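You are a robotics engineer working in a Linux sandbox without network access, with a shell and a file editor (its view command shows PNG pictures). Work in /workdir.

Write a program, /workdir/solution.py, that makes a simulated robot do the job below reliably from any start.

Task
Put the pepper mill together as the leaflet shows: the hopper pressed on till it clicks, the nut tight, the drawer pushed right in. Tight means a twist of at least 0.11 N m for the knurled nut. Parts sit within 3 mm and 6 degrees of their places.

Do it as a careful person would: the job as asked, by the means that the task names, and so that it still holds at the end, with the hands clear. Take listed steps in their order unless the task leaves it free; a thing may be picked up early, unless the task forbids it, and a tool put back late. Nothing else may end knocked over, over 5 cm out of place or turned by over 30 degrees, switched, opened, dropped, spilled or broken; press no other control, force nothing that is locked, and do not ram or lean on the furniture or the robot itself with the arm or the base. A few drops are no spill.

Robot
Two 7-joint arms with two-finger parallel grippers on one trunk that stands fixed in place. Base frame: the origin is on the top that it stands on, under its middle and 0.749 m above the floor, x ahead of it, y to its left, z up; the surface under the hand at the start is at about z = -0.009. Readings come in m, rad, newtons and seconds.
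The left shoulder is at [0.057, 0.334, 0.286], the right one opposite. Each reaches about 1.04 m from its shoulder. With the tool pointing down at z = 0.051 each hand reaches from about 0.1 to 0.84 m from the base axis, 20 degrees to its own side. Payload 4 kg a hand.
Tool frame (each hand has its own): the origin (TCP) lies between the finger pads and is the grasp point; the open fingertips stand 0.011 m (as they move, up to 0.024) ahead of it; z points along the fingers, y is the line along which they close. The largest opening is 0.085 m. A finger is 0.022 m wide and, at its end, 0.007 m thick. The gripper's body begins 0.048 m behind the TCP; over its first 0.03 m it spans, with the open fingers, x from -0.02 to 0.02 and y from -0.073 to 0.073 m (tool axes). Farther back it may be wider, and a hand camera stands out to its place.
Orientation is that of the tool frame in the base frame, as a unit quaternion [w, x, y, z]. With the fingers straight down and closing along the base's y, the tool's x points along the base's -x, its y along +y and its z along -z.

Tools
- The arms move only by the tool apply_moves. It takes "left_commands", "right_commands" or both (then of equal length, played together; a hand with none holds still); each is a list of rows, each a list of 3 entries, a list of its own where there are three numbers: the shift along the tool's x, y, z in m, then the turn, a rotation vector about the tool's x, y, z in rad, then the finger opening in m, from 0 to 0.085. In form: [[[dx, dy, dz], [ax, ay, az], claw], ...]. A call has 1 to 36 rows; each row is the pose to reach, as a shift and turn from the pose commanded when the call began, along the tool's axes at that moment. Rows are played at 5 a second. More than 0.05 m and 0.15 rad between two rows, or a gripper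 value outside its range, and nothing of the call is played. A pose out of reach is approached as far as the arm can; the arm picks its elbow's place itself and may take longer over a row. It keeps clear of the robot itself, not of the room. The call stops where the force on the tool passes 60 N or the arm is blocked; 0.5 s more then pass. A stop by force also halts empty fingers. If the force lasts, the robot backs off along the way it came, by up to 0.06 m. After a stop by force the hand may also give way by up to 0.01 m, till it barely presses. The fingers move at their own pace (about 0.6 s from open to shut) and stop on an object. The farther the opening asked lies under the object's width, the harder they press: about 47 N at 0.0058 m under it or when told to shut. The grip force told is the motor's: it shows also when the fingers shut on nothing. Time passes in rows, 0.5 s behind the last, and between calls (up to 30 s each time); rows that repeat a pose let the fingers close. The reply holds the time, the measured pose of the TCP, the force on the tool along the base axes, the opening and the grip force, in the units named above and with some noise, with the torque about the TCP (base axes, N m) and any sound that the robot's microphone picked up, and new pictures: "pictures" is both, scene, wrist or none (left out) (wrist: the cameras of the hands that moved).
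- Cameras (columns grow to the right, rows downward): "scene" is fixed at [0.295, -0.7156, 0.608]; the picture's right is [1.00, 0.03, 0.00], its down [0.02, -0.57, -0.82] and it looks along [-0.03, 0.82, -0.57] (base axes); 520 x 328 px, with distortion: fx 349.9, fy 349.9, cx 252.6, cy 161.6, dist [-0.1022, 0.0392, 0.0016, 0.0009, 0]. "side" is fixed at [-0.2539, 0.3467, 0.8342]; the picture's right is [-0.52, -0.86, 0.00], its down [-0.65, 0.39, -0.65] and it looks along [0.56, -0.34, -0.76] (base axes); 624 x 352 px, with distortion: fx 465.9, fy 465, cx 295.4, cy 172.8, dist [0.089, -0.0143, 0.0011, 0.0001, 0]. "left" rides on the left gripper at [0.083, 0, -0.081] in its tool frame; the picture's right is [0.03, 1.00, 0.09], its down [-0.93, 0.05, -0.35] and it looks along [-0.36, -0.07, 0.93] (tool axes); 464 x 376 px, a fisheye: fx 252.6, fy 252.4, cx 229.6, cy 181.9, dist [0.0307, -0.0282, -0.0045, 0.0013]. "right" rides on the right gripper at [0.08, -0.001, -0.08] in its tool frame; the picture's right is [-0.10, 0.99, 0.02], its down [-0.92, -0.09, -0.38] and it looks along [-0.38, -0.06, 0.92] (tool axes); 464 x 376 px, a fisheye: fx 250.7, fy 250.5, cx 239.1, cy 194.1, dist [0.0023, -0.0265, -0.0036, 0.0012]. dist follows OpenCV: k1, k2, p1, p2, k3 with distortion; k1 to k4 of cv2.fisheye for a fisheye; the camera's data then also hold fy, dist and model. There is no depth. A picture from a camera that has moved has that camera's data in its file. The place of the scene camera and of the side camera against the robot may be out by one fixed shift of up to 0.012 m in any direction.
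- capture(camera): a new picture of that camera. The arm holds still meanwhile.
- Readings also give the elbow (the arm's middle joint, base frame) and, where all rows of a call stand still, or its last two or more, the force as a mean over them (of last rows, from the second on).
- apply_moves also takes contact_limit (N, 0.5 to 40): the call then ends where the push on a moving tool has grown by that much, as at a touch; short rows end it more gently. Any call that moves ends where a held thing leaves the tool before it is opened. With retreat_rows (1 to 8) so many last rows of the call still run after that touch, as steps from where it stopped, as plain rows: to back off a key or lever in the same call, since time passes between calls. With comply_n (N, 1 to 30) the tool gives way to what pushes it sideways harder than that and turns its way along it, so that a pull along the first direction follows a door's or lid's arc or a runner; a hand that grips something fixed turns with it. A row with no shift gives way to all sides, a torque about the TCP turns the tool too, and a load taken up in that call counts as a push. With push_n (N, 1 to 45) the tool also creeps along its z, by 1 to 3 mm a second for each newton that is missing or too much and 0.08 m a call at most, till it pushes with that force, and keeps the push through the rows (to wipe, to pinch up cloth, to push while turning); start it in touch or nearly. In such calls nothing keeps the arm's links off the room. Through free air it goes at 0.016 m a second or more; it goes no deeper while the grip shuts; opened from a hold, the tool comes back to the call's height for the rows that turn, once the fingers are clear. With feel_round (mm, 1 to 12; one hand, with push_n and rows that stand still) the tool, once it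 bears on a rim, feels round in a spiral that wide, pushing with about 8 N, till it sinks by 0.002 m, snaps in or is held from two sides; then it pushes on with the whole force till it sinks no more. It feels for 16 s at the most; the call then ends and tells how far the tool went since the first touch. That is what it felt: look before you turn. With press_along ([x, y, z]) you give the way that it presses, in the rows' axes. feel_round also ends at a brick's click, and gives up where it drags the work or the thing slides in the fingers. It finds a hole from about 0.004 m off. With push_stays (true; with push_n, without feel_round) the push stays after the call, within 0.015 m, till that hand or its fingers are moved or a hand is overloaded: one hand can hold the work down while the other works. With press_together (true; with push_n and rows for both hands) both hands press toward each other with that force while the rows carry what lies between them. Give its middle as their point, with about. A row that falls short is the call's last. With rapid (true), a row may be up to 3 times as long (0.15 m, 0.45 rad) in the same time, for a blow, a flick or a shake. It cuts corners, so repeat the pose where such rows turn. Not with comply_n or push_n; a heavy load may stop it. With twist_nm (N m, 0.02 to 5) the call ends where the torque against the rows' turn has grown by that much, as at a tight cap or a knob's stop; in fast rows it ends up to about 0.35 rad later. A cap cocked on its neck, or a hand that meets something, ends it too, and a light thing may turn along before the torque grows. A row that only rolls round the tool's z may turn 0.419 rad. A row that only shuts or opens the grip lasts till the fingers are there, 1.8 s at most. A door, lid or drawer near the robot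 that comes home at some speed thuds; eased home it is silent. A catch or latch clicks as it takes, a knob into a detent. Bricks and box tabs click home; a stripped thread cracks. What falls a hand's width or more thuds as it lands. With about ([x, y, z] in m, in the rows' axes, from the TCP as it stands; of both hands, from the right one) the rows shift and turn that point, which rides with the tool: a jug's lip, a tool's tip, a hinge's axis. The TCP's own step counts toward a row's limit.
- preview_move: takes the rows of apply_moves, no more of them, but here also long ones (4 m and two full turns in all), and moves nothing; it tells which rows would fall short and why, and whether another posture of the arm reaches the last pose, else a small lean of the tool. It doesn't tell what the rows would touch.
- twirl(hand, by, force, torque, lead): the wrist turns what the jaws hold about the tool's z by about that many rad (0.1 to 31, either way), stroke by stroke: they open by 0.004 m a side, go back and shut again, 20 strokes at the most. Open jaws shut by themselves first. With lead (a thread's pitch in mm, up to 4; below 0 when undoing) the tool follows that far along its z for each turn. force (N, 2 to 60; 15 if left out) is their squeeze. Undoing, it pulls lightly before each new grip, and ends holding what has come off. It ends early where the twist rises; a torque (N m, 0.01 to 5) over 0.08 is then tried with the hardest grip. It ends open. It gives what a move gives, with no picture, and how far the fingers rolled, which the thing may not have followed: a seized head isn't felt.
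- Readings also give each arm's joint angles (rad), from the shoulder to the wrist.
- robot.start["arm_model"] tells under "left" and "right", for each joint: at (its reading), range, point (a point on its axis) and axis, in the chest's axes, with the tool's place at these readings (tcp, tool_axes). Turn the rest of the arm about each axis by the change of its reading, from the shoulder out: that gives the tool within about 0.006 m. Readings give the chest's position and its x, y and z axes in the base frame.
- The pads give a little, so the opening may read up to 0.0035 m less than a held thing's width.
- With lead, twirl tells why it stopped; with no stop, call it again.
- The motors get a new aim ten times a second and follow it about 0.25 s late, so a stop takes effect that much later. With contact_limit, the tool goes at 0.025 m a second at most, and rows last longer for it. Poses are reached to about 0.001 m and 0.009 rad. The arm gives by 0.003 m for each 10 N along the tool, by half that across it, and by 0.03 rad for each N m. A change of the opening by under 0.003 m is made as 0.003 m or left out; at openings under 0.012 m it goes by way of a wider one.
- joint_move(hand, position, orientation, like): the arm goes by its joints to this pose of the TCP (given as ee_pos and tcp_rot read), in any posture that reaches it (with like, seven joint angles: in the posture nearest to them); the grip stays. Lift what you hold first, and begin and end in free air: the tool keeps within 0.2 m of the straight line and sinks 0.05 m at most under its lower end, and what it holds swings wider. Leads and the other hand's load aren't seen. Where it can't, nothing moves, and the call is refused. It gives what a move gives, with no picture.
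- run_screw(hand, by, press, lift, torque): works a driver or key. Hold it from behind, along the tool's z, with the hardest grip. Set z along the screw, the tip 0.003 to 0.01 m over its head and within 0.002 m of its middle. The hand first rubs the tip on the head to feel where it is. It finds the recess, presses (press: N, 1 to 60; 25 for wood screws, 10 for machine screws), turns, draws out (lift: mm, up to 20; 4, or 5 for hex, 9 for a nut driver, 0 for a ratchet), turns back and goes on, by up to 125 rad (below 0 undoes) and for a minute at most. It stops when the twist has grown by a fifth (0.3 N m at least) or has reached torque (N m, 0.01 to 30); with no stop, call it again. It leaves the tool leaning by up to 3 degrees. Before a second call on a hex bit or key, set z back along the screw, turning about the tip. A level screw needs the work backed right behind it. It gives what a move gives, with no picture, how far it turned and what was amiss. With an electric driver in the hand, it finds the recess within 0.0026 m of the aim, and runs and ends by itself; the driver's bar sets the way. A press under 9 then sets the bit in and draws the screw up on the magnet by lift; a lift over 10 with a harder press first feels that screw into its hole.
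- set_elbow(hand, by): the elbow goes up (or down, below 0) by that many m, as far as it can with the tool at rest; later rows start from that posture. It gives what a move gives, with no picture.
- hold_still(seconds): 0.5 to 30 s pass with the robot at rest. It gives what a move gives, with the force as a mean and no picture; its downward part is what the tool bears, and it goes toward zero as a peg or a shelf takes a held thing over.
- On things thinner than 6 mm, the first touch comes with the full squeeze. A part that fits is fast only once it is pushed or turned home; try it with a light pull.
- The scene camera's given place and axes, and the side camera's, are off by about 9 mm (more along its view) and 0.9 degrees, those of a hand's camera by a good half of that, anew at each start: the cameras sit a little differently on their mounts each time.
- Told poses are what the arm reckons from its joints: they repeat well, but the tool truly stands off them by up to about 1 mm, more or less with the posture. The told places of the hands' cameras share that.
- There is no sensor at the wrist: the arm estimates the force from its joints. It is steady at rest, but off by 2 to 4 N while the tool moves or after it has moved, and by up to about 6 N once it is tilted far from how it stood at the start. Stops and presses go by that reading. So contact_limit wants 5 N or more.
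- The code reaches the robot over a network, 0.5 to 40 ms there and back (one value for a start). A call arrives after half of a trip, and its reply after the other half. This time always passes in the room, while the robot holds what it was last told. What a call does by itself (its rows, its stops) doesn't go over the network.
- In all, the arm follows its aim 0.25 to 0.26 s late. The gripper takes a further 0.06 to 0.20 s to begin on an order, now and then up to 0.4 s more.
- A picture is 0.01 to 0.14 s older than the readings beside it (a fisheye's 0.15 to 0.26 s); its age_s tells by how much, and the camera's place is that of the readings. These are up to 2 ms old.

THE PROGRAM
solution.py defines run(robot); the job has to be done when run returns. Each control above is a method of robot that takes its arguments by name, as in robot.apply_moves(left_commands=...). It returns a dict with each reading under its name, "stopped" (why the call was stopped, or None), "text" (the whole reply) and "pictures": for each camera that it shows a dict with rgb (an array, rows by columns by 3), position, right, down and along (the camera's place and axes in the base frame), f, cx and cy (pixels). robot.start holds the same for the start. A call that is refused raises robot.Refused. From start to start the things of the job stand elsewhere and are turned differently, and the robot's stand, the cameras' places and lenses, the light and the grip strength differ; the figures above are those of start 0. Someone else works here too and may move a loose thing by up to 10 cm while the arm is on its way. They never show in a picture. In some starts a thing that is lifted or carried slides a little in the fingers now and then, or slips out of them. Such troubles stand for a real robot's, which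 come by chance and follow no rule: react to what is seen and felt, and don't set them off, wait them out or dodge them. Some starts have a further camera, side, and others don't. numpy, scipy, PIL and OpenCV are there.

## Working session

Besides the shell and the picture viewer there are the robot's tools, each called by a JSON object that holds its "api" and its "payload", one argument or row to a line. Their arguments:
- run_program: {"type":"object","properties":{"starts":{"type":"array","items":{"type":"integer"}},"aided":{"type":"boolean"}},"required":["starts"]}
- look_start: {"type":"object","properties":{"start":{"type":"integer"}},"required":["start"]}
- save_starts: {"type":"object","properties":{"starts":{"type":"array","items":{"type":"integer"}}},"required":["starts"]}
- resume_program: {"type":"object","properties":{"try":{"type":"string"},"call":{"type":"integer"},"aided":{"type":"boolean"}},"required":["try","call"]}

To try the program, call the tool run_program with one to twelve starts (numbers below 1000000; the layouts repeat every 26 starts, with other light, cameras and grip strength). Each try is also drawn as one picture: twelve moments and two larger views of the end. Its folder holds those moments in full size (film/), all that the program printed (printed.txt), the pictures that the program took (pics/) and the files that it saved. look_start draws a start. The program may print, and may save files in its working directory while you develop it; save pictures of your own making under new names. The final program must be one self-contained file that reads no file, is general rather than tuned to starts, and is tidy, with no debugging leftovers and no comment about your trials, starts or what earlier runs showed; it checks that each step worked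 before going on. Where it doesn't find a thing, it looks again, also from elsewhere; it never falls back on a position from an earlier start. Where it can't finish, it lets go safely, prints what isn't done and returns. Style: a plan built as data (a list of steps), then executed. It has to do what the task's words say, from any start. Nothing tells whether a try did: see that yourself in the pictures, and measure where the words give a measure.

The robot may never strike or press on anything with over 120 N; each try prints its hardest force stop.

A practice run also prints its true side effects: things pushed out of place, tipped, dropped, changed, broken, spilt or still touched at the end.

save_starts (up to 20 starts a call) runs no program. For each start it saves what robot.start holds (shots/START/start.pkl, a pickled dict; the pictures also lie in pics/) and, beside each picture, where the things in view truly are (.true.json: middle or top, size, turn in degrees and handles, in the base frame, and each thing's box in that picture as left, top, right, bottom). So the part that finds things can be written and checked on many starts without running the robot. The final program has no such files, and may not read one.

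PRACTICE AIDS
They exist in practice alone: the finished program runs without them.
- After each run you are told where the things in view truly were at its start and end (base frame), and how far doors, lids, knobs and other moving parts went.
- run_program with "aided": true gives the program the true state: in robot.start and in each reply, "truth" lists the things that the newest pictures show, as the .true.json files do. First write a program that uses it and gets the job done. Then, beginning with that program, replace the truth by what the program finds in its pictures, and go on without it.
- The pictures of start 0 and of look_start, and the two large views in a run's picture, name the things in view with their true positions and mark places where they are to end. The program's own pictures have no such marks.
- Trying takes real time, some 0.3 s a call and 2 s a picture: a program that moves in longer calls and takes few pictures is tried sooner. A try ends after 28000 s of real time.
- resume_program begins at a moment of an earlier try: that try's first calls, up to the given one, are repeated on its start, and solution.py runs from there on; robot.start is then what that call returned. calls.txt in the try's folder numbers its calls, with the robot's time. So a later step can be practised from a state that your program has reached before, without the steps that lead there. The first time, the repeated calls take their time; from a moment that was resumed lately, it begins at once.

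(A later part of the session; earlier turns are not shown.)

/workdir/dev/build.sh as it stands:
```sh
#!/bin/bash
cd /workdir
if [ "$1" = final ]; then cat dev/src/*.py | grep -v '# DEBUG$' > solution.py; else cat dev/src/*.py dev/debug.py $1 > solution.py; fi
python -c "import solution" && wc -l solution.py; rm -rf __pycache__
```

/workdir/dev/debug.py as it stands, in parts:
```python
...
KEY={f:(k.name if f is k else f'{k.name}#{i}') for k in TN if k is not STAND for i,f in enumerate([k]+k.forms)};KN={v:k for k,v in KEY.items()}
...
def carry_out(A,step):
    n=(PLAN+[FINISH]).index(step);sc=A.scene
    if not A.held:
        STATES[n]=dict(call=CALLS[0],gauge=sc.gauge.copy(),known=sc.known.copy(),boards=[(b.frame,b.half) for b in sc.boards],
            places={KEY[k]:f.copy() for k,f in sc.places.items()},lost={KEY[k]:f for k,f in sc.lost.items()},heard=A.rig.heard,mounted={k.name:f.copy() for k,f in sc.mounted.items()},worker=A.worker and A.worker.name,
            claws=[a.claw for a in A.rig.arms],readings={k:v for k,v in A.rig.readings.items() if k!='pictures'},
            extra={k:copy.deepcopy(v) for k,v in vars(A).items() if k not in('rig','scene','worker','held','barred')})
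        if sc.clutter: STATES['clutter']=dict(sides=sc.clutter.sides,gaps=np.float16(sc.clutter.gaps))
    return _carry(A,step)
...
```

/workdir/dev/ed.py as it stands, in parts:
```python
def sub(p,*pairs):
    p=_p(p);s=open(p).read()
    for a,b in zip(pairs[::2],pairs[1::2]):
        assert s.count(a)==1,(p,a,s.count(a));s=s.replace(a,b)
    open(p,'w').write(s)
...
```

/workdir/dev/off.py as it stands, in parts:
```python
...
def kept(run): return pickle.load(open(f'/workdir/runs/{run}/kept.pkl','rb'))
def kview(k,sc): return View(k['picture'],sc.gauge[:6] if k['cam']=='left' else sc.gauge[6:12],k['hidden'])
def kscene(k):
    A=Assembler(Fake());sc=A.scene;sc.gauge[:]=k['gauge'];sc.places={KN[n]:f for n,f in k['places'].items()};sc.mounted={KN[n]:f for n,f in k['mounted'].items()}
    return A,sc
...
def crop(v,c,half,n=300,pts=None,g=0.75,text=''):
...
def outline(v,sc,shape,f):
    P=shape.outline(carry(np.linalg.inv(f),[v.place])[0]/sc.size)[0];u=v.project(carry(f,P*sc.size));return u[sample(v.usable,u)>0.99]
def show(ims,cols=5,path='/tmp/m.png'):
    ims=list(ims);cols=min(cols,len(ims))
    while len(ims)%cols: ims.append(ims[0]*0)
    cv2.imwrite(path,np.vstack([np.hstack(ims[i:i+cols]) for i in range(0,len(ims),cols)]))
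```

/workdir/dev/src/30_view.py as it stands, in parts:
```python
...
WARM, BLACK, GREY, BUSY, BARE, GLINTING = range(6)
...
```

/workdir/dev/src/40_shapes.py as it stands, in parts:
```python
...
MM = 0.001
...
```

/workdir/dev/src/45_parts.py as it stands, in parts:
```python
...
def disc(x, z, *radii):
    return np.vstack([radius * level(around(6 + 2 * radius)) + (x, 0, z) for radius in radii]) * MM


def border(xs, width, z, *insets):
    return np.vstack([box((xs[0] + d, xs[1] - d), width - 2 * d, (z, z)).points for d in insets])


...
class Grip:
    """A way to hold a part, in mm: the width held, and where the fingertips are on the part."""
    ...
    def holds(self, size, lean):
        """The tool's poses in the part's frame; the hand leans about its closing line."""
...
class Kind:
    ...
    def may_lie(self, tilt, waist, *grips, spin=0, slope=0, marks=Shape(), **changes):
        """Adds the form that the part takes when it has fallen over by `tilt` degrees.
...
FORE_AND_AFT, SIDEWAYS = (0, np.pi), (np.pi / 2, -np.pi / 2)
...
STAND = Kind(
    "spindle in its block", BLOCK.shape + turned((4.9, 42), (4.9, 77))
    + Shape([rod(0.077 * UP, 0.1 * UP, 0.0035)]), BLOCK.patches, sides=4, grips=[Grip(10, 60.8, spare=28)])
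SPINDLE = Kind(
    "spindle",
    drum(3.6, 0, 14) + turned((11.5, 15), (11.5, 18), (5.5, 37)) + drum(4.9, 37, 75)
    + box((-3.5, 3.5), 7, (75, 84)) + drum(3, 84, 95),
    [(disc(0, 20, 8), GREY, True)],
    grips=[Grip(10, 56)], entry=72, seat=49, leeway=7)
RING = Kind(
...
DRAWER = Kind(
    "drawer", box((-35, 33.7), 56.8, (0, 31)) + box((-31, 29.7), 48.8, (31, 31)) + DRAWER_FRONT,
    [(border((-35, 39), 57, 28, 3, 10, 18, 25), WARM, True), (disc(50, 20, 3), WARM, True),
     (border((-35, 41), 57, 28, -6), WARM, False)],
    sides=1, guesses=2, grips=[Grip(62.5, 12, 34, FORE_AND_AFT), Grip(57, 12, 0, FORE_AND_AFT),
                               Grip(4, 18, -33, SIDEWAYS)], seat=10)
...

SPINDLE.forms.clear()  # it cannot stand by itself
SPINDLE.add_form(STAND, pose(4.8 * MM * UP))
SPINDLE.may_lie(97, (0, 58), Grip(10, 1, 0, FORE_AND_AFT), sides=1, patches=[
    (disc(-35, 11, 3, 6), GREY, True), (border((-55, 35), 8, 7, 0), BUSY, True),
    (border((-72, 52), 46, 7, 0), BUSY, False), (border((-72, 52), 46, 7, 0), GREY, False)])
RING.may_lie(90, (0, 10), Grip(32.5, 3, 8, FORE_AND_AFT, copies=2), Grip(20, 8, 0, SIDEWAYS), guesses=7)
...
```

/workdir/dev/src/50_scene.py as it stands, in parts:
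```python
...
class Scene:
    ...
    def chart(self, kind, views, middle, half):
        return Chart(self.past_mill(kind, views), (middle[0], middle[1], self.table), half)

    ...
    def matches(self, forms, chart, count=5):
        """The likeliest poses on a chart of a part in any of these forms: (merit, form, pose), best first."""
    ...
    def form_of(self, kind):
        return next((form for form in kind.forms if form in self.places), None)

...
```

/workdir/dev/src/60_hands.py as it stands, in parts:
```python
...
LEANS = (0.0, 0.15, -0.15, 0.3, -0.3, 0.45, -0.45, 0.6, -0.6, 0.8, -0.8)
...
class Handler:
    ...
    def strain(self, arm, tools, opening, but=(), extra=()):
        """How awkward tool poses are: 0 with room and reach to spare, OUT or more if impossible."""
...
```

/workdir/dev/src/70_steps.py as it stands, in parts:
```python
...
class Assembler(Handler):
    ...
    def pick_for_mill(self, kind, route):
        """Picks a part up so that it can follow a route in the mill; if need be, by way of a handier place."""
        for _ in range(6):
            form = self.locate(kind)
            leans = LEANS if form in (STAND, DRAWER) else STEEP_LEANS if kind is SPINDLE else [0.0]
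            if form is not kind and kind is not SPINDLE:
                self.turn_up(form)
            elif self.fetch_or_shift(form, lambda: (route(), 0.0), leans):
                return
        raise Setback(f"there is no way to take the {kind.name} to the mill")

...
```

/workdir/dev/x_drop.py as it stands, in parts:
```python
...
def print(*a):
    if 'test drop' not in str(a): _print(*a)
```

```bash
cd /workdir/dev/src && tail -c +29001 70_steps.py; cd /workdir; for s in 33 35; do echo == $s; cut -c1-170 runs/040_start$s/log.txt | grep -v "stray" | tail -n 60 | head -45; done
```

```text
== 33
[153] hold spindle None 24
[166] track spindle 2 0.17 [-0.99  0.05]
[166] search spindle [[0.13, 0.04, 0.02]]
[166] !! there is no way to take the spindle
[166] == the spindle in the case 294.6 166
[166] hold spindle None 14.0
[166] hold spindle None 24
[175] track spindle 2 0.15 [0.75 0.25]
[175] search spindle [[0.12, 0.08, 0.04]]
[175] !! there is no way to take the spindle
[175] == the spindle in the case 308.2 175
[175] hold spindle None 14.0
[175] hold spindle None 24
[184] track spindle 2 0.2 [-0.51 -1.21]
[184] !! there is no way to take the spindle
[184] == the spindle in the case 321.8 184
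[184] hold spindle None 14.0
[184] hold spindle None 24
[193] track spindle 2 0.16 [0.56 0.94]
[193] search spindle [[0.11, 0.07, 0.04]]
[193] !! there is no way to take the spindle
[193] == the spindle in the case 334.7 193
[193] hold spindle None 14.0
[193] hold spindle None 24
[202] track spindle 2 0.19 [-0.62 -1.07]
[202] !! there is no way to take the spindle
[202] == the spindle in the case 348.1 202
[202] hold spindle None 14.0
[202] hold spindle None 24
[211] track spindle 2 0.15 [0.29 0.11]
[211] search spindle [[0.11, 0.04, 0.02]]
[211] !! there is no way to take the spindle
[211] == the spindle in the case 361.1 211
[211] hold spindle None 14.0
[211] hold spindle None 24
[220] track spindle 2 0.2 [ 0.17 -0.78]
[220] !! there is no way to take the spindle
[220] == the spindle in the case 374.4 220
[220] hold spindle None 14.0
[220] hold spindle None 24
[229] track spindle 2 0.19 [0.27 0.75]
[229] search spindle [[0.11, 0.06, 0.04]]
[229] !! there is no way to take the spindle
[229] == the spindle in the case 387.4 229
[229] hold spindle None 14.0
== 35
[229] hold spindle None 14.0
[229] hold spindle None 24
[238] track spindle 2 0.19 [-1.89 -2.53]
[238] !! there is no way to take the spindle
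[238] == the spindle in the case 399.7 238
[238] hold spindle None 14.0
[238] hold spindle None 24
[248] track spindle 2 0.15 [ 0.72 -1.5 ]
[248] search spindle [[0.14, 0.05, 0.03]]
[248] !! there is no way to take the spindle
[248] == the spindle in the case 413.3 248
[248] hold spindle None 14.0
[248] hold spindle None 24
[258] track spindle 2 0.19 [-0.56  1.35]
[258] search spindle [[0.06, 0.04, 0.03]]
[258] !! there is no way to take the spindle
[258] == the spindle in the case 428.0 258
[258] hold spindle None 14.0
[258] hold spindle None 24
[267] track spindle 2 0.14 [ 0.93 -0.7 ]
[267] search spindle [[0.14, 0.05, 0.04]]
[267] !! there is no way to take the spindle
[267] == the spindle in the case 442.2 267
[267] hold spindle None 14.0
[267] hold spindle None 24
[277] track spindle 2 0.19 [-0.57  1.48]
[277] search spindle [[0.05, 0.05, 0.04]]
[277] !! there is no way to take the spindle
[277] == the spindle in the case 456.8 277
[277] hold spindle None 14.0
[277] hold spindle None 24
[286] track spindle 2 0.19 [ 0.88 -1.13]
[286] search spindle [[0.19, 0.06, 0.03]]
[286] !! there is no way to take the spindle
[286] == the spindle in the case 471.0 286
[286] hold spindle None 14.0
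[286] hold spindle None 24
[297] track spindle 2 0.17 [-0.87  0.93]
[297] search spindle [[0.18, 0.05, 0.03]]
[297] !! there is no way to take the spindle
[297] == the spindle in the case 487.4 297
[297] hold spindle None 14.0
[297] hold spindle None 24
[309] track spindle 2 0.17 [ 0.29 -0.28]
[309] search spindle [[0.18, 0.05, 0.01]]
```

```bash
cd /workdir; for s in 33 34 35 36; do echo == $s; grep -E "DROP|FOUND|in block|shade|grip|!!" runs/040_start$s/log.txt | cut -c1-170 | awk '{k=$2$3$4$5; if(k!=p)print; p=k}' | head -20; done
```

```text
== 33
[93] shades [0.06503921153761377, -0.10470966577285713, 0.06422701225747922, 0.46933212473337266]
[111] grip spindle in its block 9.2 10.0 [0.12 0.46 0.42]
[117] DROP spindle [ 0.2  -0.13  0.17]
[117] !! test drop
[153] FOUND spindle#2 [ 0.3  -0.11] truth [0.291, -0.119, -0.001] 97
[166] !! there is no way to take the spindle
== 34
[93] shades [0.025882785033131815, None, 0.03163729282701814, -0.12920881373396054]
[116] grip case 30.8 31.1 [0.54 0.48 0.05]
[144] shades [0.6334688504105908, 0.052719084766626054, -0.11529931694071732, 0.03655997788554611]
[163] grip spindle in its block 9.5 9.7 [ 0.24  0.53 -0.36]
[168] DROP spindle [0.15 0.03 0.18]
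[168] !! test drop
[195] grip spindle in its block 9.5 9.7 [-0.26  0.43 -0.06]
[212] DROP spindle [ 0.19 -0.    0.21]
[212] !! test drop
[400] !! the spindle was not found
    try: _find(self,kind);DROP['nf']=0
    if DROP['nf']>1: raise RuntimeError('give up')
== 35
[94] shades [0.026572328789155598, -0.11525505976728127, 0.08780321433952151, 0.7567629654320142]
[115] grip spindle in its block 9.7 10.0 [-0.01 -0.54  0.71]
[120] DROP spindle [ 0.52 -0.05  0.21]
[120] !! test drop
[159] grip spindle in its block 9.7 10.0 [ 0.22  0.59 -0.42]
[176] DROP spindle [ 0.47 -0.05  0.22]
[176] !! test drop
[229] FOUND spindle#2 [ 0.4  -0.01] truth [0.408, -0.014, 0.006] 89
[238] !! there is no way to take the spindle
== 36
[96] shades [-0.14355327084454186, 0.06154305443057414, 0.7695371752197219, 0.051014211957216414]
[117] grip spindle in its block 9.2 9.7 [-0.14  0.42 -0.17]
[122] DROP spindle [ 0.52 -0.01  0.19]
[122] !! test drop
[161] grip spindle in its block 9.2 9.7 [-0.13  0.29 -0.2 ]
[178] DROP spindle [ 0.48 -0.03  0.2 ]
[178] !! test drop
[274] FOUND spindle#2 [ 0.38 -0.13] truth [0.38, -0.134, -0.001] 97
[291] !! the right hand did not get to its place
[316] !! there is no way to take the spindle
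[404] !! the right hand did not get to its place
[428] !! there is no way to take the spindle
[473] !! the right hand did not get to its place
[500] !! there is no way to take the spindle
```

```bash
cd /workdir/dev/src && cat 50_scene.py
```

```text
# ---------------------------------------------------------------------------- the scene

GAUGE_SPREAD = np.r_[MOUNT_SPREAD, MOUNT_SPREAD, 0.01, 0.04]
SURE = 0.19  # the least merit of a part that is found anew
FAINT = (NUT, CRANK, SPINDLE)  # the edges of bright steel hardly show from close by


class Scene:
    """What is known of the table: its height, the parts' size and poses, and what is in the way."""

    def __init__(self, fixed):
        self.gauge = np.r_[np.zeros(13), 1.0]  # the two cameras' mounts, the table's height, the size
        self.known = np.diag(GAUGE_SPREAD ** -2.0)
        self.fixed, self.boards, self.clutter, self.overview = list(fixed), [], None, []
        self.places = {}  # the poses of the things on the table
        self.mounted = {}  # the poses of the parts in the mill, in the case's frame
        self.lost = {}  # the last known poses of the parts that have to be looked for
        self.hints = {}  # for each part, the best match that was too poor to trust

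    @property
    def table(self):
        return self.gauge[12]

    @property
    def size(self):
        return self.gauge[13]

    def solids_of(self, kind):
        frames = {kind: self.places[kind]}
        if kind is CASE:
            frames.update({part: self.places[CASE] @ seat for part, seat in self.mounted.items()})
        return [solid.moved(frame, self.size) for part, frame in frames.items() for solid in part.shape.solids]

    def solids(self, *but):
        kinds = [kind for kind in self.places if kind.part not in [each.part for each in but]]
        return self.fixed + self.boards + [solid for kind in kinds for solid in self.solids_of(kind)]

    def within(self, form):
        return pose(place_of(form.within) * self.size, form.within[:3, :3])

    def pose_of(self, form):
        """The pose of the part that lies on the table in this form."""
        return self.places[form] @ self.within(form)

    def points_of(self, kind, frame=None):
        return carry(self.places[kind] if frame is None else frame, kind.shape.points * self.size)

    def in_mill(self, x=0.0, z=0.0, turn=0.0):
        """A pose given in the case's frame, in mm at the usual size."""
        return spun(self.places[CASE] @ pose(np.array([x, 0, z]) * MM * self.size), turn)

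    def study(self, views):
        """Works out the cameras' mounts and all that stands on the table from views over it."""
        self.known, self.places, self.overview = np.diag(GAUGE_SPREAD ** -2.0), {}, views
        self.known[:12, :12], points = calibrate(views, self.gauge[:12])
        self.boards, chart = find_boards(points), None
        for kind in ON_THE_TABLE:
            chart = chart or self.chart(kind, views, (0.45, 0, 0), 0.72)
            if self.search([kind], chart) and kind in (LID, CASE):
                self.places[kind] = self.fit(kind.shape, self.places[kind], views, 0.01, learn=True)[0]
                chart = None
        self.clutter = Clutter(views, self.table, self.solids())

    def set_table(self, height):
        """Takes in the table's height as it was felt, which also fixes the cameras' depth."""
        weight = np.eye(14)[12] / 0.0004 ** 2
        self.known += np.diag(weight)
        self.gauge += np.linalg.solve(self.known, weight * (height - self.table))
        for frame in self.places.values():
            frame[2, 3] = self.table

    def fit(self, shape, frame, views, reach=0.006, free=(0, 1, 5), axes=np.eye(3),
            learn=False, blockers=()):
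        """Moves a shape's pose till its outline lies on edges of the pictures.

        Returns the pose and the share of the outline that does. `free` picks from the three shifts
        and three turns along `axes`; with `learn`, the gauge is adjusted too.
        """
        change, before, support = np.zeros(6), self.gauge.copy(), 0.0
        spread = np.where(np.isin(range(6), free), [0.01] * 3 + [0.2] * 3, 1e-6)
        prior = linalg.block_diag(np.diag(spread ** -2.0), *[self.known] * learn)

        def moved():
            return pose(place_of(frame) + axes @ change[:3] + UP * (self.table - before[12]),
                        rotation(axes @ change[3:]) @ frame[:3, :3])

        def misses():
            now = moved()
            return np.concatenate([((view.project(carry(now, points * self.size)) - edge) * across).sum(1)
                                   for view, points, edge, across in found])

        for share in (1, 1, 0.7, 0.5, 0.35, 0.25, 0.15, 0, 0):
            found, clarity, widths = [], [], []
            for view in views:
                now = moved()
                points, directions, sharp = shape.outline(carry(np.linalg.inv(now), [view.place])[0] / self.size)
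                spots = carry(now, points * self.size)
                pixels = view.project(spots)
                keep = (sample(view.usable, pixels) > 0.99) & in_sight(spots, view.place, blockers, 0.3)
                if keep.sum() < 8:
                    continue
                along = unit(view.project(spots + 1e-4 * directions @ now[:3, :3].T) - pixels)
                across = np.where(sharp[:, None], along[:, ::-1] * (1, -1), along)[keep]
                width = max(1.0, share * reach * view.focal[0] / length(view.place - spots.mean(0)))
                offset, clear = view.edges_near(pixels[keep], across, width)
                found.append((view, points[keep], pixels[keep] + offset[:, None] * across, across))
                clarity.append(clear)
                widths.append(np.full(len(clear), width))
            if not found:
                self.gauge[:] = before
                return frame, 0.0
            miss, jacobian = slopes(misses, [change] + [self.gauge] * learn)
            weights = np.concatenate(clarity) / (1 + (miss / np.concatenate(widths)) ** 2) ** 2
            weighted, support = jacobian.T * weights, weights.mean()
            known = prior + weighted @ jacobian
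            step = np.linalg.solve(known, prior @ np.r_[change, self.gauge - before][:len(prior)] + weighted @ miss)
            change -= step[:6]
            self.gauge[:len(step) - 6] -= step[6:]
        if learn:
            self.known = np.linalg.inv(np.linalg.inv(known)[6:, 6:])
        return moved(), support

    def vacant(self, kind, points):
        """Which points lie clear of all known things but this one."""
        return clearance(self.solids(kind), points[..., None, :], 0.007) > 0

    def likeness(self, kind, frame, views, strict=True):
        """How well the tones at a pose are those of this kind of part, from 0 to 1.

        Unless `strict`, the tones that should not show there are not asked for.
        """
        score = 1.0
        for points, tone, shows in self.looks_of(kind).patches:
            points = carry(frame, points * self.size)
            tones, seen = tones_at(views, points)
            share = tones[:, tone] * seen / (seen.sum() + 1e-9)
            score *= share.sum() if shows else 1 - strict * share[self.vacant(kind, points)].sum()
        return score

    def candidates(self, kind, chart, count):
        """The upright poses at which a chart's tones are most like those of this kind of part."""
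        vacant = self.vacant(kind, chart.cells + 0.004 * UP)
        best, best_yaw = np.zeros(vacant.shape), np.zeros(vacant.shape)
        for yaw in np.arange(0, 2 * np.pi / kind.sides, 0.16) if kind.sides else [0.0]:
            score = 1.0
            for points, tone, shows in self.looks_of(kind).patches:
                share = chart.mean_over(points @ about(2, yaw).T * self.size, tone, vacant)
                score = score * (share if shows else 1 - share)
            best_yaw[score > best] = yaw
            best = np.maximum(best, score)
        peaks = (best == ndimage.maximum_filter(best, 11)) & (best > 0.05)
        peaks &= vacant & (chart.layer(0)[1] > 0.1)
        if CASE in self.places:
            peaks &= length(chart.cells - place_of(self.places[CASE])) < 0.85
        return pose(chart.cells[peaks], about(2, best_yaw[peaks]))[np.argsort(-best[peaks])[:count]]

    def past_mill(self, kind, views):
        """The views without what the mill hides of another part."""
        if kind is CASE or CASE not in self.places:
            return views
        return [view.without(self.points_of(CASE)) for view in views]

    def chart(self, kind, views, middle, half):
        return Chart(self.past_mill(kind, views), (middle[0], middle[1], self.table), half)

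    def looks_of(self, kind):
        return MILL if kind is CASE and HOPPER in self.mounted else kind

    def measure(self, kind, guess, views, strict=False, **options):
        """A part's pose near a guess, and the merit of that match."""
        blockers = self.solids_of(CASE)[3 * (kind is CASE):] if CASE in self.places else ()
        frame, support = self.fit(self.looks_of(kind).shape, guess, views, blockers=blockers, **options)
        return frame, support * self.likeness(kind, frame, self.past_mill(kind, views), strict)

    def pinpoint(self, kind, guess, views, learn=False):
        """Like measure, but from several guesses, since an outline may settle on the wrong edges."""
        found = [self.measure(kind, guess, views, reach=reach) for reach in (0.006, 0.002)]
        for nearby in max(found, key=SECOND)[0] @ pose(0.006 * level(around(4))):
            found.append(self.measure(kind, nearby, views, reach=0.002))
        return self.measure(kind, max(found, key=SECOND)[0], views, reach=0.002, learn=learn)

    def views_on(self, point, views):
        """Those of the views that show a point, the steepest first."""
        weights = {view: tones_at([view], point)[1] for view in views
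                   if in_sight(point[None], view.place, self.fixed + self.boards, 0.4)[0]}
        return sorted(filter(weights.get, weights), key=weights.get, reverse=True)

    def matches(self, forms, chart, count=5):
        """The likeliest poses on a chart of a part in any of these forms: (merit, form, pose), best first."""
        found, mill = [], self.solids_of(CASE) if CASE in self.places else []
        for form in forms:
            if form is STAND and BLOCK in self.places:
                continue
            middle = form.patches[0][0].mean(0)
            for guess in self.candidates(form, chart, count):
                views = self.views_on(place_of(guess) + 0.01 * UP, chart.views)[:4]
                if views:
                    turns = spun(guess @ pose(middle), around(form.guesses)) @ pose(-middle)
                    frame, merit = max((self.measure(form, each, views, strict=True) for each in turns), key=SECOND)
                    merit *= (1 if form in ON_THE_TABLE else 0.92) * len(views[:2]) / len(chart.views[:2])
                    if form is CASE or clearance(mill, self.points_of(form, frame), 0) > -0.006:
                        found.append((merit, form, frame))
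        note("search", forms[0].name, [sorted((round(m, 2) for m, f, _ in found if f is g), reverse=True)[:3 if len(forms) == 1 else 2] for g in forms])  # DEBUG
        return sorted(found, key=FIRST, reverse=True)

    def search(self, forms, chart, least=SURE, count=5):
        """Notes the best match on a chart, if it is good enough; tells whether it is."""
        merit, form, frame = (self.matches(forms, chart, count) or [(0, None, None)])[0]
        if merit < least:
            if form:
                self.hints[form.part] = frame
            return False
        if form.sides == 4 and form in self.places:
            turn = yaw_of(self.places[form]) - yaw_of(frame)
            frame = spun(frame, turn - wrap(4 * turn) / 4)
        self.forget(form.part)
        self.places[form] = frame
        return True

    def form_of(self, kind):
        return next((form for form in kind.forms if form in self.places), None)

    def settle_nut(self, views):
        """Tells from close views how the nut lies: on its side, it shows its knurl on top."""
        foot = place_of(self.places.pop(self.form_of(NUT)))
        turn = stripes(views, foot + 0.0185 * UP)
        guesses = ([(NUT, 0), (NUT_UPSIDE_DOWN, 0)] if turn is None
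                   else [(NUT_ON_ITS_SIDE, turn), (NUT_ON_ITS_SIDE, turn + np.pi)])
        found = [(*self.measure(form, spun(pose(foot), yaw), views), form) for form, yaw in guesses]
        note("  settle", [(KEY[k], round(np.degrees(yaw_of(f))), round(s, 2)) for f, s, k in found])  # DEBUG
        frame, _, form = max(found, key=SECOND)
        self.places[form] = frame
        return form

    def forget(self, kind):
        self.lost.pop(kind, None)
        for form in [kind, *kind.forms]:
            self.places.pop(form, None)

    def track(self, kind, views):
        """Brings a part's pose up to date, also if it has been moved; tells whether it is seen."""
        frame, merit = self.pinpoint(kind, self.places[kind], views)
        note("track", kind.name, len(views), round(merit, 2), (frame - self.places[kind])[:2, 3] * 1000)  # DEBUG
        if merit < SURE and self.search([kind], self.chart(kind, views, place_of(frame), 0.17)):
            return True
        if merit < (0.04 if kind.part in FAINT else 0.12):
            return False
        self.places[kind] = frame
        return True

    def lintel_shade(self, frame, views):
        """How much darker a case's face is under the drawer's lintel than over it; None if unseen."""
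        spots = [(39, y, z) for z in (45.5, 47.5, 36, 38.5) for y in range(-21, 22, 3)]
        spots = carry(frame, np.array(spots) * MM * self.size)
        return shade(*np.split(spots, 2), [
            view for view in views if unit(view.place - spots.mean(0)) @ frame[:3, 0] > 0.33
            and in_sight(spots, view.place, self.solids(CASE), 0.3).all()])

    def spindle_in_block(self, views):
        """Whether the spindle's dark cone shows on the block."""
        top, cone = (carry(self.places[BLOCK], disc(0, 21, radius) * self.size) for radius in (23, 8))
        return (shade(top, cone, views) or 0) > 0.22


class Chart:
    """The tones of some views, laid out over a square of the table at any height."""
    STEP = 0.002

    def __init__(self, views, middle, half):
        ticks = np.arange(-half, half, self.STEP)
        self.cells = np.stack(np.meshgrid(ticks, ticks, [0], indexing="ij"), -1)[:, :, 0] + middle
        self.views, self.layers = views, {}

    def layer(self, height):
        height = round(height, 3)
        if height not in self.layers:
            self.layers[height] = tones_at(self.views, self.cells + height * UP)
        return self.layers[height]

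    def mean_over(self, points, tone, mask):
        """For each cell, the mean of a tone over these level points round it."""
        steps = np.round(points[:, :2] / self.STEP).astype(int)
        reach = np.abs(steps).max()
        kernel = np.zeros((2 * reach + 1,) * 2, np.float32)
        np.add.at(kernel, tuple((steps + reach).T), 1 / len(points))
        return cv2.filter2D(np.float32(self.layer(points[0, 2])[0][..., tone] * mask), -1, kernel)


def shade(light, dark, views):
    """How much darker some points show than others; None if no view shows them all."""
    shades = []
    for view in views:
        pixels = view.project(light), view.project(dark)
        if sample(view.usable, np.vstack(pixels)).min() > 0.99:
            first, second = (sample(view.rgb.mean(-1), each).mean() + 2 for each in pixels)
            shades.append(np.log(first / second))
    return np.median(shades) if shades else None


def stripes(views, middle):
    """The bearing of the knurl's lines on a level patch about a point; None if it shows none."""
    grid, turns = np.mgrid[-9:9.1:0.5, -9:9.1:0.5, 0:1].T[0], around(36)[:18]
    window, ripple = np.exp(-0.5 * (length(grid) / 4) ** 2), np.zeros(len(turns))
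    phases = np.multiply.outer(grid @ level(turns + np.pi / 2).T, 2 * np.pi / np.array([2.6, 3, 3.5, 4.1]))
    for view in views:
        light = np.log(sample(np.float32(view.rgb.mean(-1)), view.project(middle + grid * MM)) + 6)
        fine = (light - blur(light, 2)).clip(-0.1, 0.1) * window / window.sum()
        ripple += np.abs(np.tensordot(fine, np.exp(1j * phases))).max(1) / len(views)
    note("  stripes", round(ripple.max() - np.median(ripple), 4))  # DEBUG
    return turns[ripple.argmax()] if ripple.max() - np.median(ripple) > 0.007 else None


def find_boards(points):
    """Solids for the leaflets, which show as steeply sloping planes among the matched points."""
    boards, chance = [], np.random.default_rng(0)
    points = points[points[:, 2] > 0.015]
    while len(points) > 30 and len(boards) < 3:
        seeds = points[chance.integers(len(points), size=(3, 4000))]
        normals = unit(np.cross(seeds[1] - seeds[0], seeds[2] - seeds[0]))
        steep = np.abs(np.abs(normals[:, 2]) - 0.5) < 0.2
        normals, seeds = normals[steep], seeds[0, steep]
        offsets = points - seeds[:, None]
        near = (np.abs(np.einsum("ijk,ik->ij", offsets, normals)) < 0.005) & (length(offsets) < 0.42)
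        if not len(near):
            break
        on = points[near[(near @ (1 + 3 * (points[:, 2] > 0.12))).argmax()]]
        normal = np.linalg.svd(on - on.mean(0), full_matrices=False)[2][2]
        normal = normal * np.sign(normal[2])
        sideways = unit(np.cross(UP, normal))
        on = on[np.argsort(on @ sideways)]
        on = max(np.split(on, np.nonzero(np.diff(on @ sideways) > 0.1)[0] + 1), key=len)
        if (on[:, 2] > 0.1).sum() < 15:
            break
        left, right = np.percentile(on @ sideways, (0.5, 99.5))
        upward = np.cross(normal, sideways)
        middle = on.mean(0) + upward * (0.145 - on[:, 2].mean()) / upward[2]
        middle += sideways * ((left + right) / 2 - middle @ sideways) - 0.05 * normal
        half = (right - left) / 2 + np.clip(0.42 - (right - left), 0.03, 0.12)
        boards.append(Solid(pose(middle, np.column_stack([sideways, upward, normal])),
                            (half, 0.16 / upward[2], 0.054)))
        points = points[boards[-1].distance(points) > 0.02]
    return boards


class Clutter:
    """The rough room taken by things that are not known solids, and by whatever may stand well
    outside the stretch of table that the known things span."""
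    STEP, CORNER = 0.01, np.array([-0.5, -1.0, 0.0])
    frame, half = pose(), (2, 2, 2)

    def __init__(self, views, table, solids):
        feet = np.array([place_of(solid.frame)[:2] for solid in solids if solid.frame[2, 3] < 0.2])
        self.sides = spatial.ConvexHull(feet, qhull_options="QJ").equations
        cells = np.moveaxis(np.indices((180, 200, 1)), 0, -1)[:, :, 0] * self.STEP + self.CORNER
        heights = 0.4 * (self.outside(cells) > 0.2)
        standing = (heights == 0) & (tones_at(views, cells)[1] > 0.01)
        for height in (0.0, 0.05):
            standing &= clearance(solids, (cells + height * UP)[:, :, None], 0.018 + 0.4 * height) > 0
        for height in np.arange(0.005, 0.14, 0.02):
            standing &= tones_at(views, cells + (table + height) * UP)[0][..., BARE] < 0.3
            heights[standing] = height + 0.015
        filled = np.arange(60) * self.STEP < heights[..., None]
        self.gaps = (ndimage.distance_transform_edt(~filled) - 0.5) * self.STEP
        self.gaps -= 0.2 * self.STEP * ndimage.distance_transform_edt(filled)

    def outside(self, points):
        return (points[..., :2] @ self.sides[:, :2].T + self.sides[:, 2]).max(-1)

    def spots(self, table, step, beyond):
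        """Places on a grid over the known stretch of table, reaching this far beyond it."""
        spots = np.mgrid[-0.2:1.1:step, -0.9:0.9:step, table:table + 0.5].reshape(3, -1).T
        return spots[self.outside(spots) < beyond]

    def distance(self, points):
        indices = np.moveaxis((points - self.CORNER) / self.STEP, -1, 0)
        return ndimage.map_coordinates(self.gaps, indices, order=1, mode="nearest")
```

```bash
cd /workdir; cat dev/kp.py; cat dev/off.py; cat dev/ed.py; cat dev/resume.sh; python dev/kp.py 040_start34 212 250 2>&1 | tail -3
```

```text
import sys,pickle,numpy as np,cv2
# kp.py run from to [cols] [scale]
K=pickle.load(open(f'/workdir/runs/{sys.argv[1]}/kept.pkl','rb'))
a,b=int(sys.argv[2]),int(sys.argv[3]);cols=int(sys.argv[4]) if len(sys.argv)>4 else 3;sc=float(sys.argv[5]) if len(sys.argv)>5 else 1
ims=[]
for i,k in enumerate(K):
    if a<=k['call']<=b:
        im=cv2.resize(np.ascontiguousarray(k['picture']['rgb'][...,::-1]),None,fx=sc,fy=sc,interpolation=cv2.INTER_CUBIC if sc>1 else cv2.INTER_AREA)
        cv2.putText(im,f"{i} c{k['call']} {k['cam'][0]}",(4,14),0,0.5,(0,255,255),1);ims.append(im)
while len(ims)%cols: ims.append(ims[0]*0)
cv2.imwrite('/tmp/m.png',np.vstack([np.hstack(ims[i:i+cols]) for i in range(0,len(ims),cols)]));print(len(ims))
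import pickle,sys,glob,numpy as np,cv2
sys.path.insert(0,'/workdir/dev')
for f in sorted(glob.glob('/workdir/dev/src/*.py'))+['/workdir/dev/debug.py']: exec(compile(open(f).read(),f,'exec'))
class Fake:
    def __init__(s,n=0): s.start=pickle.load(open(f'/workdir/shots/{n}/start.pkl','rb'))
def kept(run): return pickle.load(open(f'/workdir/runs/{run}/kept.pkl','rb'))
def kview(k,sc): return View(k['picture'],sc.gauge[:6] if k['cam']=='left' else sc.gauge[6:12],k['hidden'])
def kscene(k):
    A=Assembler(Fake());sc=A.scene;sc.gauge[:]=k['gauge'];sc.places={KN[n]:f for n,f in k['places'].items()};sc.mounted={KN[n]:f for n,f in k['mounted'].items()}
    return A,sc
def state(run,n):
    S=pickle.load(open(run if '/' in run else f'/workdir/runs/{run}/states.pkl','rb'));s=S[n]
    A=Assembler(Fake());sc=A.scene;A.rig.readings.update(s['readings'])
    sc.gauge[:]=s['gauge'];sc.known=s['known'];sc.boards=[Solid(*b) for b in s['boards']]
    sc.places={KN[k]:f for k,f in s['places'].items()};sc.mounted={KN[k]:f for k,f in s['mounted'].items()}
    sc.clutter=Clutter.__new__(Clutter);sc.clutter.sides=S['clutter']['sides'];sc.clutter.gaps=np.float64(S['clutter']['gaps'])
    for a in A.rig.arms:
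        if a.name==s['worker']: A.worker=a
    return A,sc
def crop(v,c,half,n=300,pts=None,g=0.75,text=''):
    u=v.project(np.array(c,float));r=half/length(np.array(c)-v.place)*v.focal[0];k=n/2/r
    M=np.array([[k,0,n/2-k*u[0]],[0,k,n/2-k*u[1]]])
    im=cv2.warpAffine(np.ascontiguousarray(v.rgb[:,:,::-1]),M,(n,n),flags=cv2.INTER_CUBIC)
    im=np.uint8(255*np.clip(im/max(1,np.percentile(im,99)),0,1)**g)
    for P,col in (pts or []):
        for q in P: cv2.circle(im,tuple(int(round(x*8)) for x in M@[q[0],q[1],1]),8,col,-1,cv2.LINE_AA,3)
    cv2.putText(im,text,(3,13),0,0.45,(0,0,255),1)
    return im
def outline(v,sc,shape,f):
    P=shape.outline(carry(np.linalg.inv(f),[v.place])[0]/sc.size)[0];u=v.project(carry(f,P*sc.size));return u[sample(v.usable,u)>0.99]
def show(ims,cols=5,path='/tmp/m.png'):
    ims=list(ims);cols=min(cols,len(ims))
    while len(ims)%cols: ims.append(ims[0]*0)
    cv2.imwrite(path,np.vstack([np.hstack(ims[i:i+cols]) for i in range(0,len(ims),cols)]))
def sub(p,*pairs):
    p=_p(p);s=open(p).read()
    for a,b in zip(pairs[::2],pairs[1::2]):
        assert s.count(a)==1,(p,a,s.count(a));s=s.replace(a,b)
    open(p,'w').write(s)
def between(p,a,b,new):
    p=_p(p);s=open(p).read();i=s.index(a);j=s.index(b,i+1) if b else len(s);open(p,'w').write(s[:i]+new+s[j:])
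def _p(p):
    import glob
    return glob.glob(f'/workdir/dev/src/{p}_*.py')[0] if isinstance(p,int) else p
#!/bin/bash
# usage: resume.sh runs/NNN_startS step [laststep]
cd /workdir
cat > /tmp/res.py <<P
def _run(robot):
    S=pickle.load(open('/workdir/$1/states.pkl','rb'));s=S[$2]
    start=dict(s['readings']);start.update(robot.start)
    class R:
        def __getattr__(self,k): return start if k=='start' else getattr(robot,k)
    A=Assembler(R());sc=A.scene;K=KN;CALLS[0]=s['call']
    sc.gauge[:]=s['gauge'];sc.known=s['known'];sc.boards=[Solid(*b) for b in s['boards']]
    sc.places={K[k]:f for k,f in s['places'].items()};sc.mounted={K[k]:f for k,f in s['mounted'].items()}
    sc.clutter=Clutter.__new__(Clutter);sc.clutter.sides=S['clutter']['sides'];sc.clutter.gaps=np.float64(S['clutter']['gaps'])
    for a,c in zip(A.rig.arms,s['claws']):
        a.claw=c
        if a.name==s['worker']: A.worker=a
    vars(A).update(s['extra']);A.rig.heard=s['heard'];sc.lost={K[k]:f for k,f in s['lost'].items()}
    if 'experiment' in globals(): return experiment(A)
    for step in (PLAN+[FINISH])[$2:${3:-99}+1]:
        if not carry_out(A,step): break
P
cat /tmp/res.py $4 > /tmp/res2.py
dev/build.sh /tmp/res2.py
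python -c "import pickle;print('call',pickle.load(open('/workdir/$1/states.pkl','rb'))[$2]['call'])"
9
```

View /tmp/m.png

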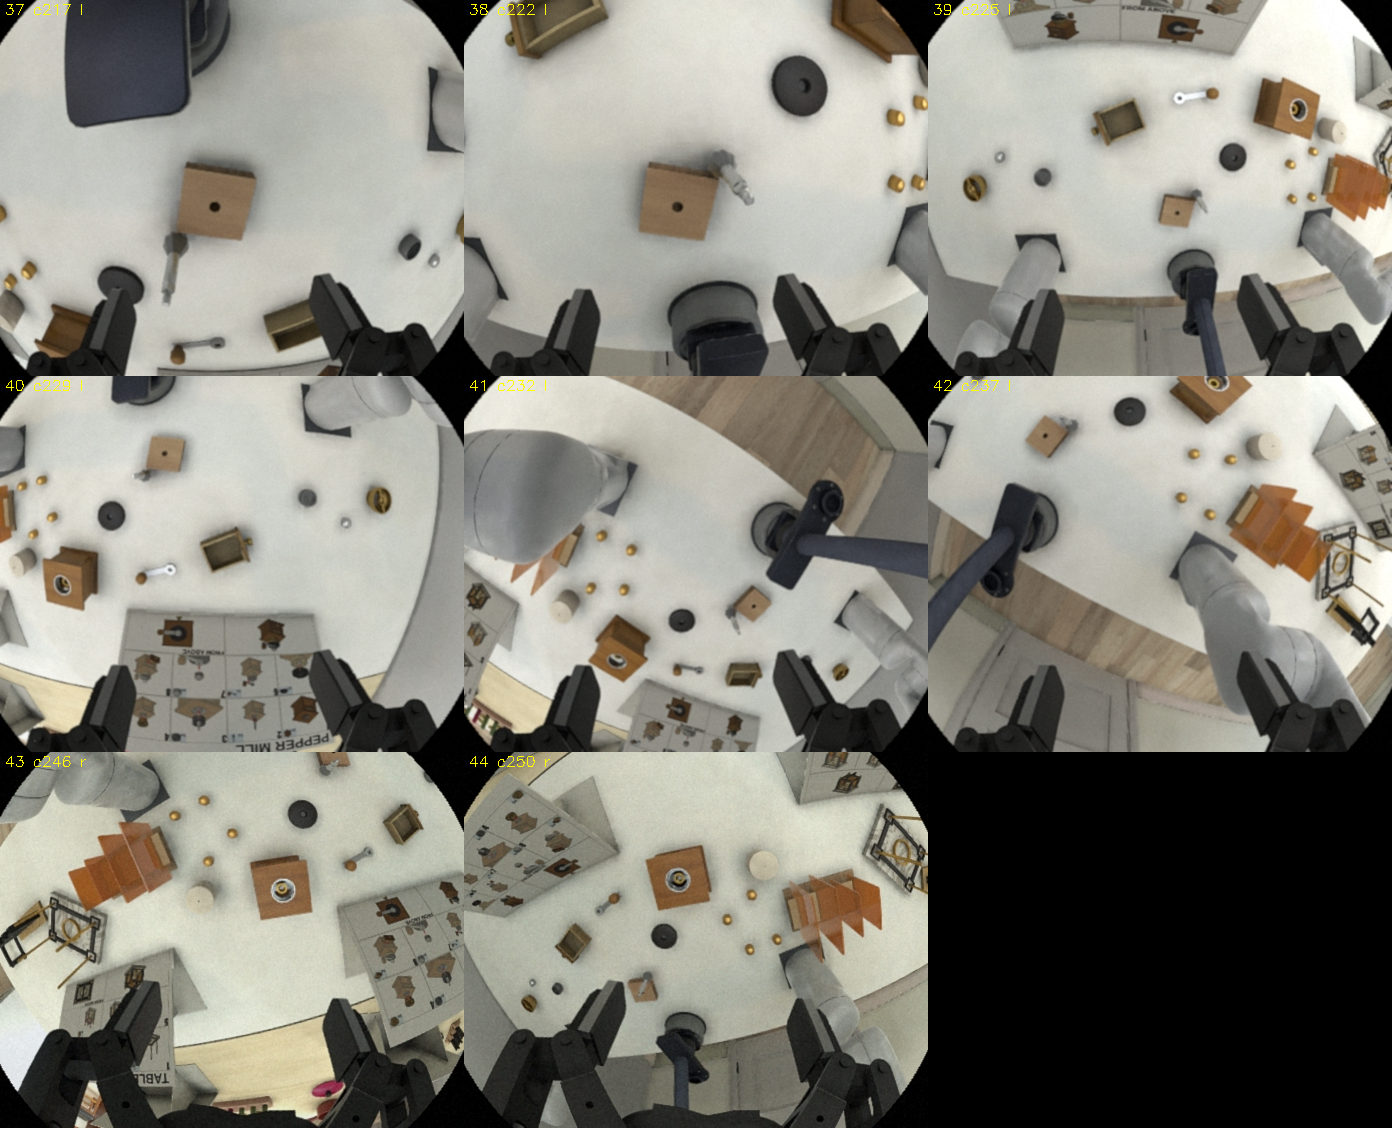

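```bash
cd /workdir; cat > /tmp/e.py <<'E'
exec(open('dev/ed.py').read())
sub(45,'''SPINDLE.forms.clear()  # it cannot stand by itself
''','',
'''    [(disc(0, 20, 8), GREY, True)],
    grips=[Grip(10, 56)], entry''','''    [(disc(0, 20, 8), GREY, True), (disc(0, 60, 2), BUSY, True), (disc(0, 20, 22), GREY, False)],
    grips=[Grip(10, 56, spare=22)], entry''',
'''SPINDLE.may_lie(97, (0, 58), Grip(10, 1, 0, FORE_AND_AFT), sides=1, patches=[
    (disc(-35, 11, 3, 6), GREY, True), (border((-55, 35), 8, 7, 0), BUSY, True),
    (border((-72, 52), 46, 7, 0), BUSY, False), (border((-72, 52), 46, 7, 0), GREY, False)])''',
'''SPINDLE.may_lie(97, (0, 58), Grip(10, 1, 0, FORE_AND_AFT), Grip(23, 5, -40, FORE_AND_AFT, spare=12),
                Grip(10, 1, 20, FORE_AND_AFT, spare=10), sides=1,
                patches=[(disc(-35, 11, 3, 6), GREY, True), (border((-55, 35), 8, 7, 0), BUSY, True),
                         (border((-72, 52), 46, 7, 0), BUSY, False), (border((-72, 52), 46, 7, 0), GREY, False)])''')
sub(70,'LEANS if form in (STAND, DRAWER) else','LEANS if form in (STAND, SPINDLE, DRAWER) else')
sub('dev/debug.py',"if k not in('rig','scene','worker','held','barred')","if k not in('rig','scene','worker','held','barred','unsteady')")
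E
python /tmp/e.py; cat > /tmp/t.py <<'E'
exec(open('/workdir/dev/off.py').read())
for run,a,b in (('040_start34',223,230),('040_start34',212,223),('040_start33',125,153),('040_start35',185,229),('040_start36',190,274)):
    K=[k for k in kept(run) if a<=k['call']<=b]
    A,sc=kscene(K[0]);t=K[-1]['truth']['grinder spindle']
    print(run,t['centre'],t['tilt'],[(k['call'],round(k['tool'][2,3],2)) for k in K])
    for grp in ([k for k in K if k['tool'][2,3]>0.25][:2],[k for k in K if k['tool'][2,3]<0.25][-4:]):
        if not grp: continue
        V=[kview(k,sc) for k in grp]
        M=sc.matches(SPINDLE.forms,sc.chart(SPINDLE,V,np.array(t['centre']),0.2))
        print('  ',[(round(m,2),KEY[f],fr[:2,3].round(3).tolist()) for m,f,fr in M[:4]])
    k=kept(run)[-1];A,sc=kscene(k);f=sc.form_of(SPINDLE)
    if f:
        for g in f.grips:
            print('   grip',g.width,g.x,[round(min(A.strain(arm,sc.places[f]@g.holds(sc.size,l),(g.width+g.spare)*MM,[f]).min() for arm in A.rig.arms),1) for l in LEANS])
E
python /tmp/t.py
```

```text
040_start34 [0.187, -0.002, 0.044] 0 [(225, 0.37), (229, 0.37)]
   [(0.21, 'spindle', [0.186, -0.002]), (0.08, 'spindle#3', [0.19, 0.027]), (0.07, 'spindle#3', [0.16, -0.018]), (0.05, 'spindle#3', [0.173, -0.031])]
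040_start34 [0.187, -0.002, 0.044] 0 [(217, 0.13), (222, 0.13)]
   [(0.06, 'spindle', [0.191, 0.001]), (0.05, 'spindle#3', [0.192, 0.036]), (0.04, 'spindle#3', [0.162, -0.022]), (0.03, 'spindle#3', [0.188, -0.033])]
040_start33 [0.291, -0.119, -0.001] 97 [(126, 0.13), (129, 0.36), (133, 0.36), (142, 0.12), (145, 0.11), (148, 0.12), (153, 0.11)]
   [(0.19, 'spindle#3', [0.3, -0.114]), (0.1, 'spindle', [0.258, -0.129]), (0.07, 'spindle', [0.309, -0.117]), (0.04, 'spindle', [0.475, -0.011])]
   [(0.15, 'spindle#3', [0.302, -0.115]), (0.06, 'spindle#3', [0.28, -0.126]), (0.04, 'spindle#3', [0.246, -0.132]), (0.03, 'spindle', [0.49, -0.209])]
   grip 10 0.0 [0.9, 0.5, 0.4, 0.5, 0.2, 1.2, 0.8, 1.9, 1.6, 1.7, 1.1]
040_start35 [0.408, -0.014, 0.006] 89 [(185, 0.13), (190, 0.13), (193, 0.37), (198, 0.36), (205, 0.37), (210, 0.36), (216, 0.12), (219, 0.12), (224, 0.12), (229, 0.12)]
   [(0.11, 'spindle#3', [0.399, -0.008]), (0.06, 'spindle', [0.291, -0.103]), (0.05, 'spindle#3', [0.453, -0.043]), (0.05, 'spindle#3', [0.282, -0.06])]
   [(0.12, 'spindle#3', [0.399, -0.006]), (0.05, 'spindle#3', [0.581, 0.138]), (0.03, 'spindle#3', [0.455, -0.042]), (0.02, 'spindle', [0.419, -0.035])]
   grip 10 0.0 [2.1, 1.7, 1.7, 1.5, 1.5, 2.1, 2.1, 2.7, 2.7, 2.4, 2.4]
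040_start36 [0.38, -0.134, -0.001] 97 [(192, 0.12), (195, 0.36), (199, 0.36), (202, 0.36), (206, 0.36), (213, 0.36), (219, 0.36), (228, 0.42), (235, 0.35), (242, 0.35), (248, 0.35), (252, 0.35), (256, 0.35), (260, 0.12), (264, 0.08), (270, 0.11), (274, 0.07)]
   [(0.18, 'spindle#3', [0.372, -0.125]), (0.09, 'spindle', [0.391, -0.151]), (0.07, 'spindle#3', [0.379, -0.164]), (0.06, 'spindle#3', [0.27, 0.031])]
   [(0.14, 'spindle#3', [0.374, -0.127]), (0.06, 'spindle#3', [0.356, -0.16]), (0.06, 'spindle#3', [0.398, -0.194]), (0.06, 'spindle', [0.358, -0.12])]
   grip 10 0.0 [0.3, 0.0, 0.0, 0.0, 0.0, 0.3, 0.3, 1.0, 1.0, 1.0, 0.6]
```

```bash
cd /workdir; cat > /tmp/t.py <<'E'
exec(open('/workdir/dev/off.py').read())
print(KEY.values())
KN['spindle#2']=SPINDLE.forms[-1]
ims=[]
for run in ('040_start33','040_start35','040_start36'):
    k=kept(run)[-1];A,sc=kscene(k);f=sc.form_of(SPINDLE);print(run)
    for g in f.grips:
        print('   grip',g.width,g.x,[round(min(A.strain(arm,sc.places[f]@g.holds(sc.size,l),(g.width+g.spare)*MM,[f]).min() for arm in A.rig.arms),1) for l in LEANS])
    for kk in kept(run)[-2:]:
        v=kview(kk,sc);ims.append(crop(v,sc.places[f][:3,3],0.1,380,[(outline(v,sc,f.shape,sc.places[f]),(0,255,0))]))
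show(ims,3)
E
python /tmp/t.py
```

```text
dict_values(['case', 'drawer', 'drawer#2', 'drawer#3', 'drawer#4', 'drawer#5', 'spindle block', 'hopper', 'hopper#2', 'hopper#3', 'lid', 'lid#2', 'lid#3', 'crank', 'crank#2', 'crank#3', 'burr ring', 'burr ring#2', 'nut', 'nut#2', 'nut#3', 'spindle', 'spindle#2', 'spindle#3'])
040_start33
   grip 10 0 [103.0, 103.0, 103.0, 101.5, 101.5, 100.0, 101.5, 100.0, 101.5, 100.0, 101.5]
   grip 23 -40 [103.0, 101.5, 101.5, 101.5, 101.5, 100.0, 101.5, 100.0, 101.5, 100.0, 101.5]
   grip 10 20 [103.0, 103.0, 103.0, 103.0, 101.5, 100.0, 101.5, 100.0, 101.5, 100.0, 101.5]
040_start35
   grip 10 0 [103.0, 100.0, 103.0, 100.0, 103.0, 100.0, 103.0, 100.0, 101.5, 100.0, 101.5]
   grip 23 -40 [103.0, 100.0, 103.0, 100.0, 103.0, 1.6, 1.6, 0.0, 0.0, 0.0, 100.0]
   grip 10 20 [103.0, 100.0, 103.0, 100.0, 103.0, 100.0, 103.0, 100.0, 101.5, 100.0, 101.5]
040_start36
   grip 10 0 [100.0, 100.0, 100.0, 100.0, 100.8, 100.0, 101.5, 100.0, 100.0, 3.0, 2.4]
   grip 23 -40 [1.2, 0.0, 0.0, 0.0, 0.0, 0.0, 0.0, 0.1, 0.0, 0.5, 0.8]
   grip 10 20 [100.0, 100.0, 100.0, 100.0, 101.0, 100.0, 101.5, 100.0, 101.5, 100.0, 100.0]
```

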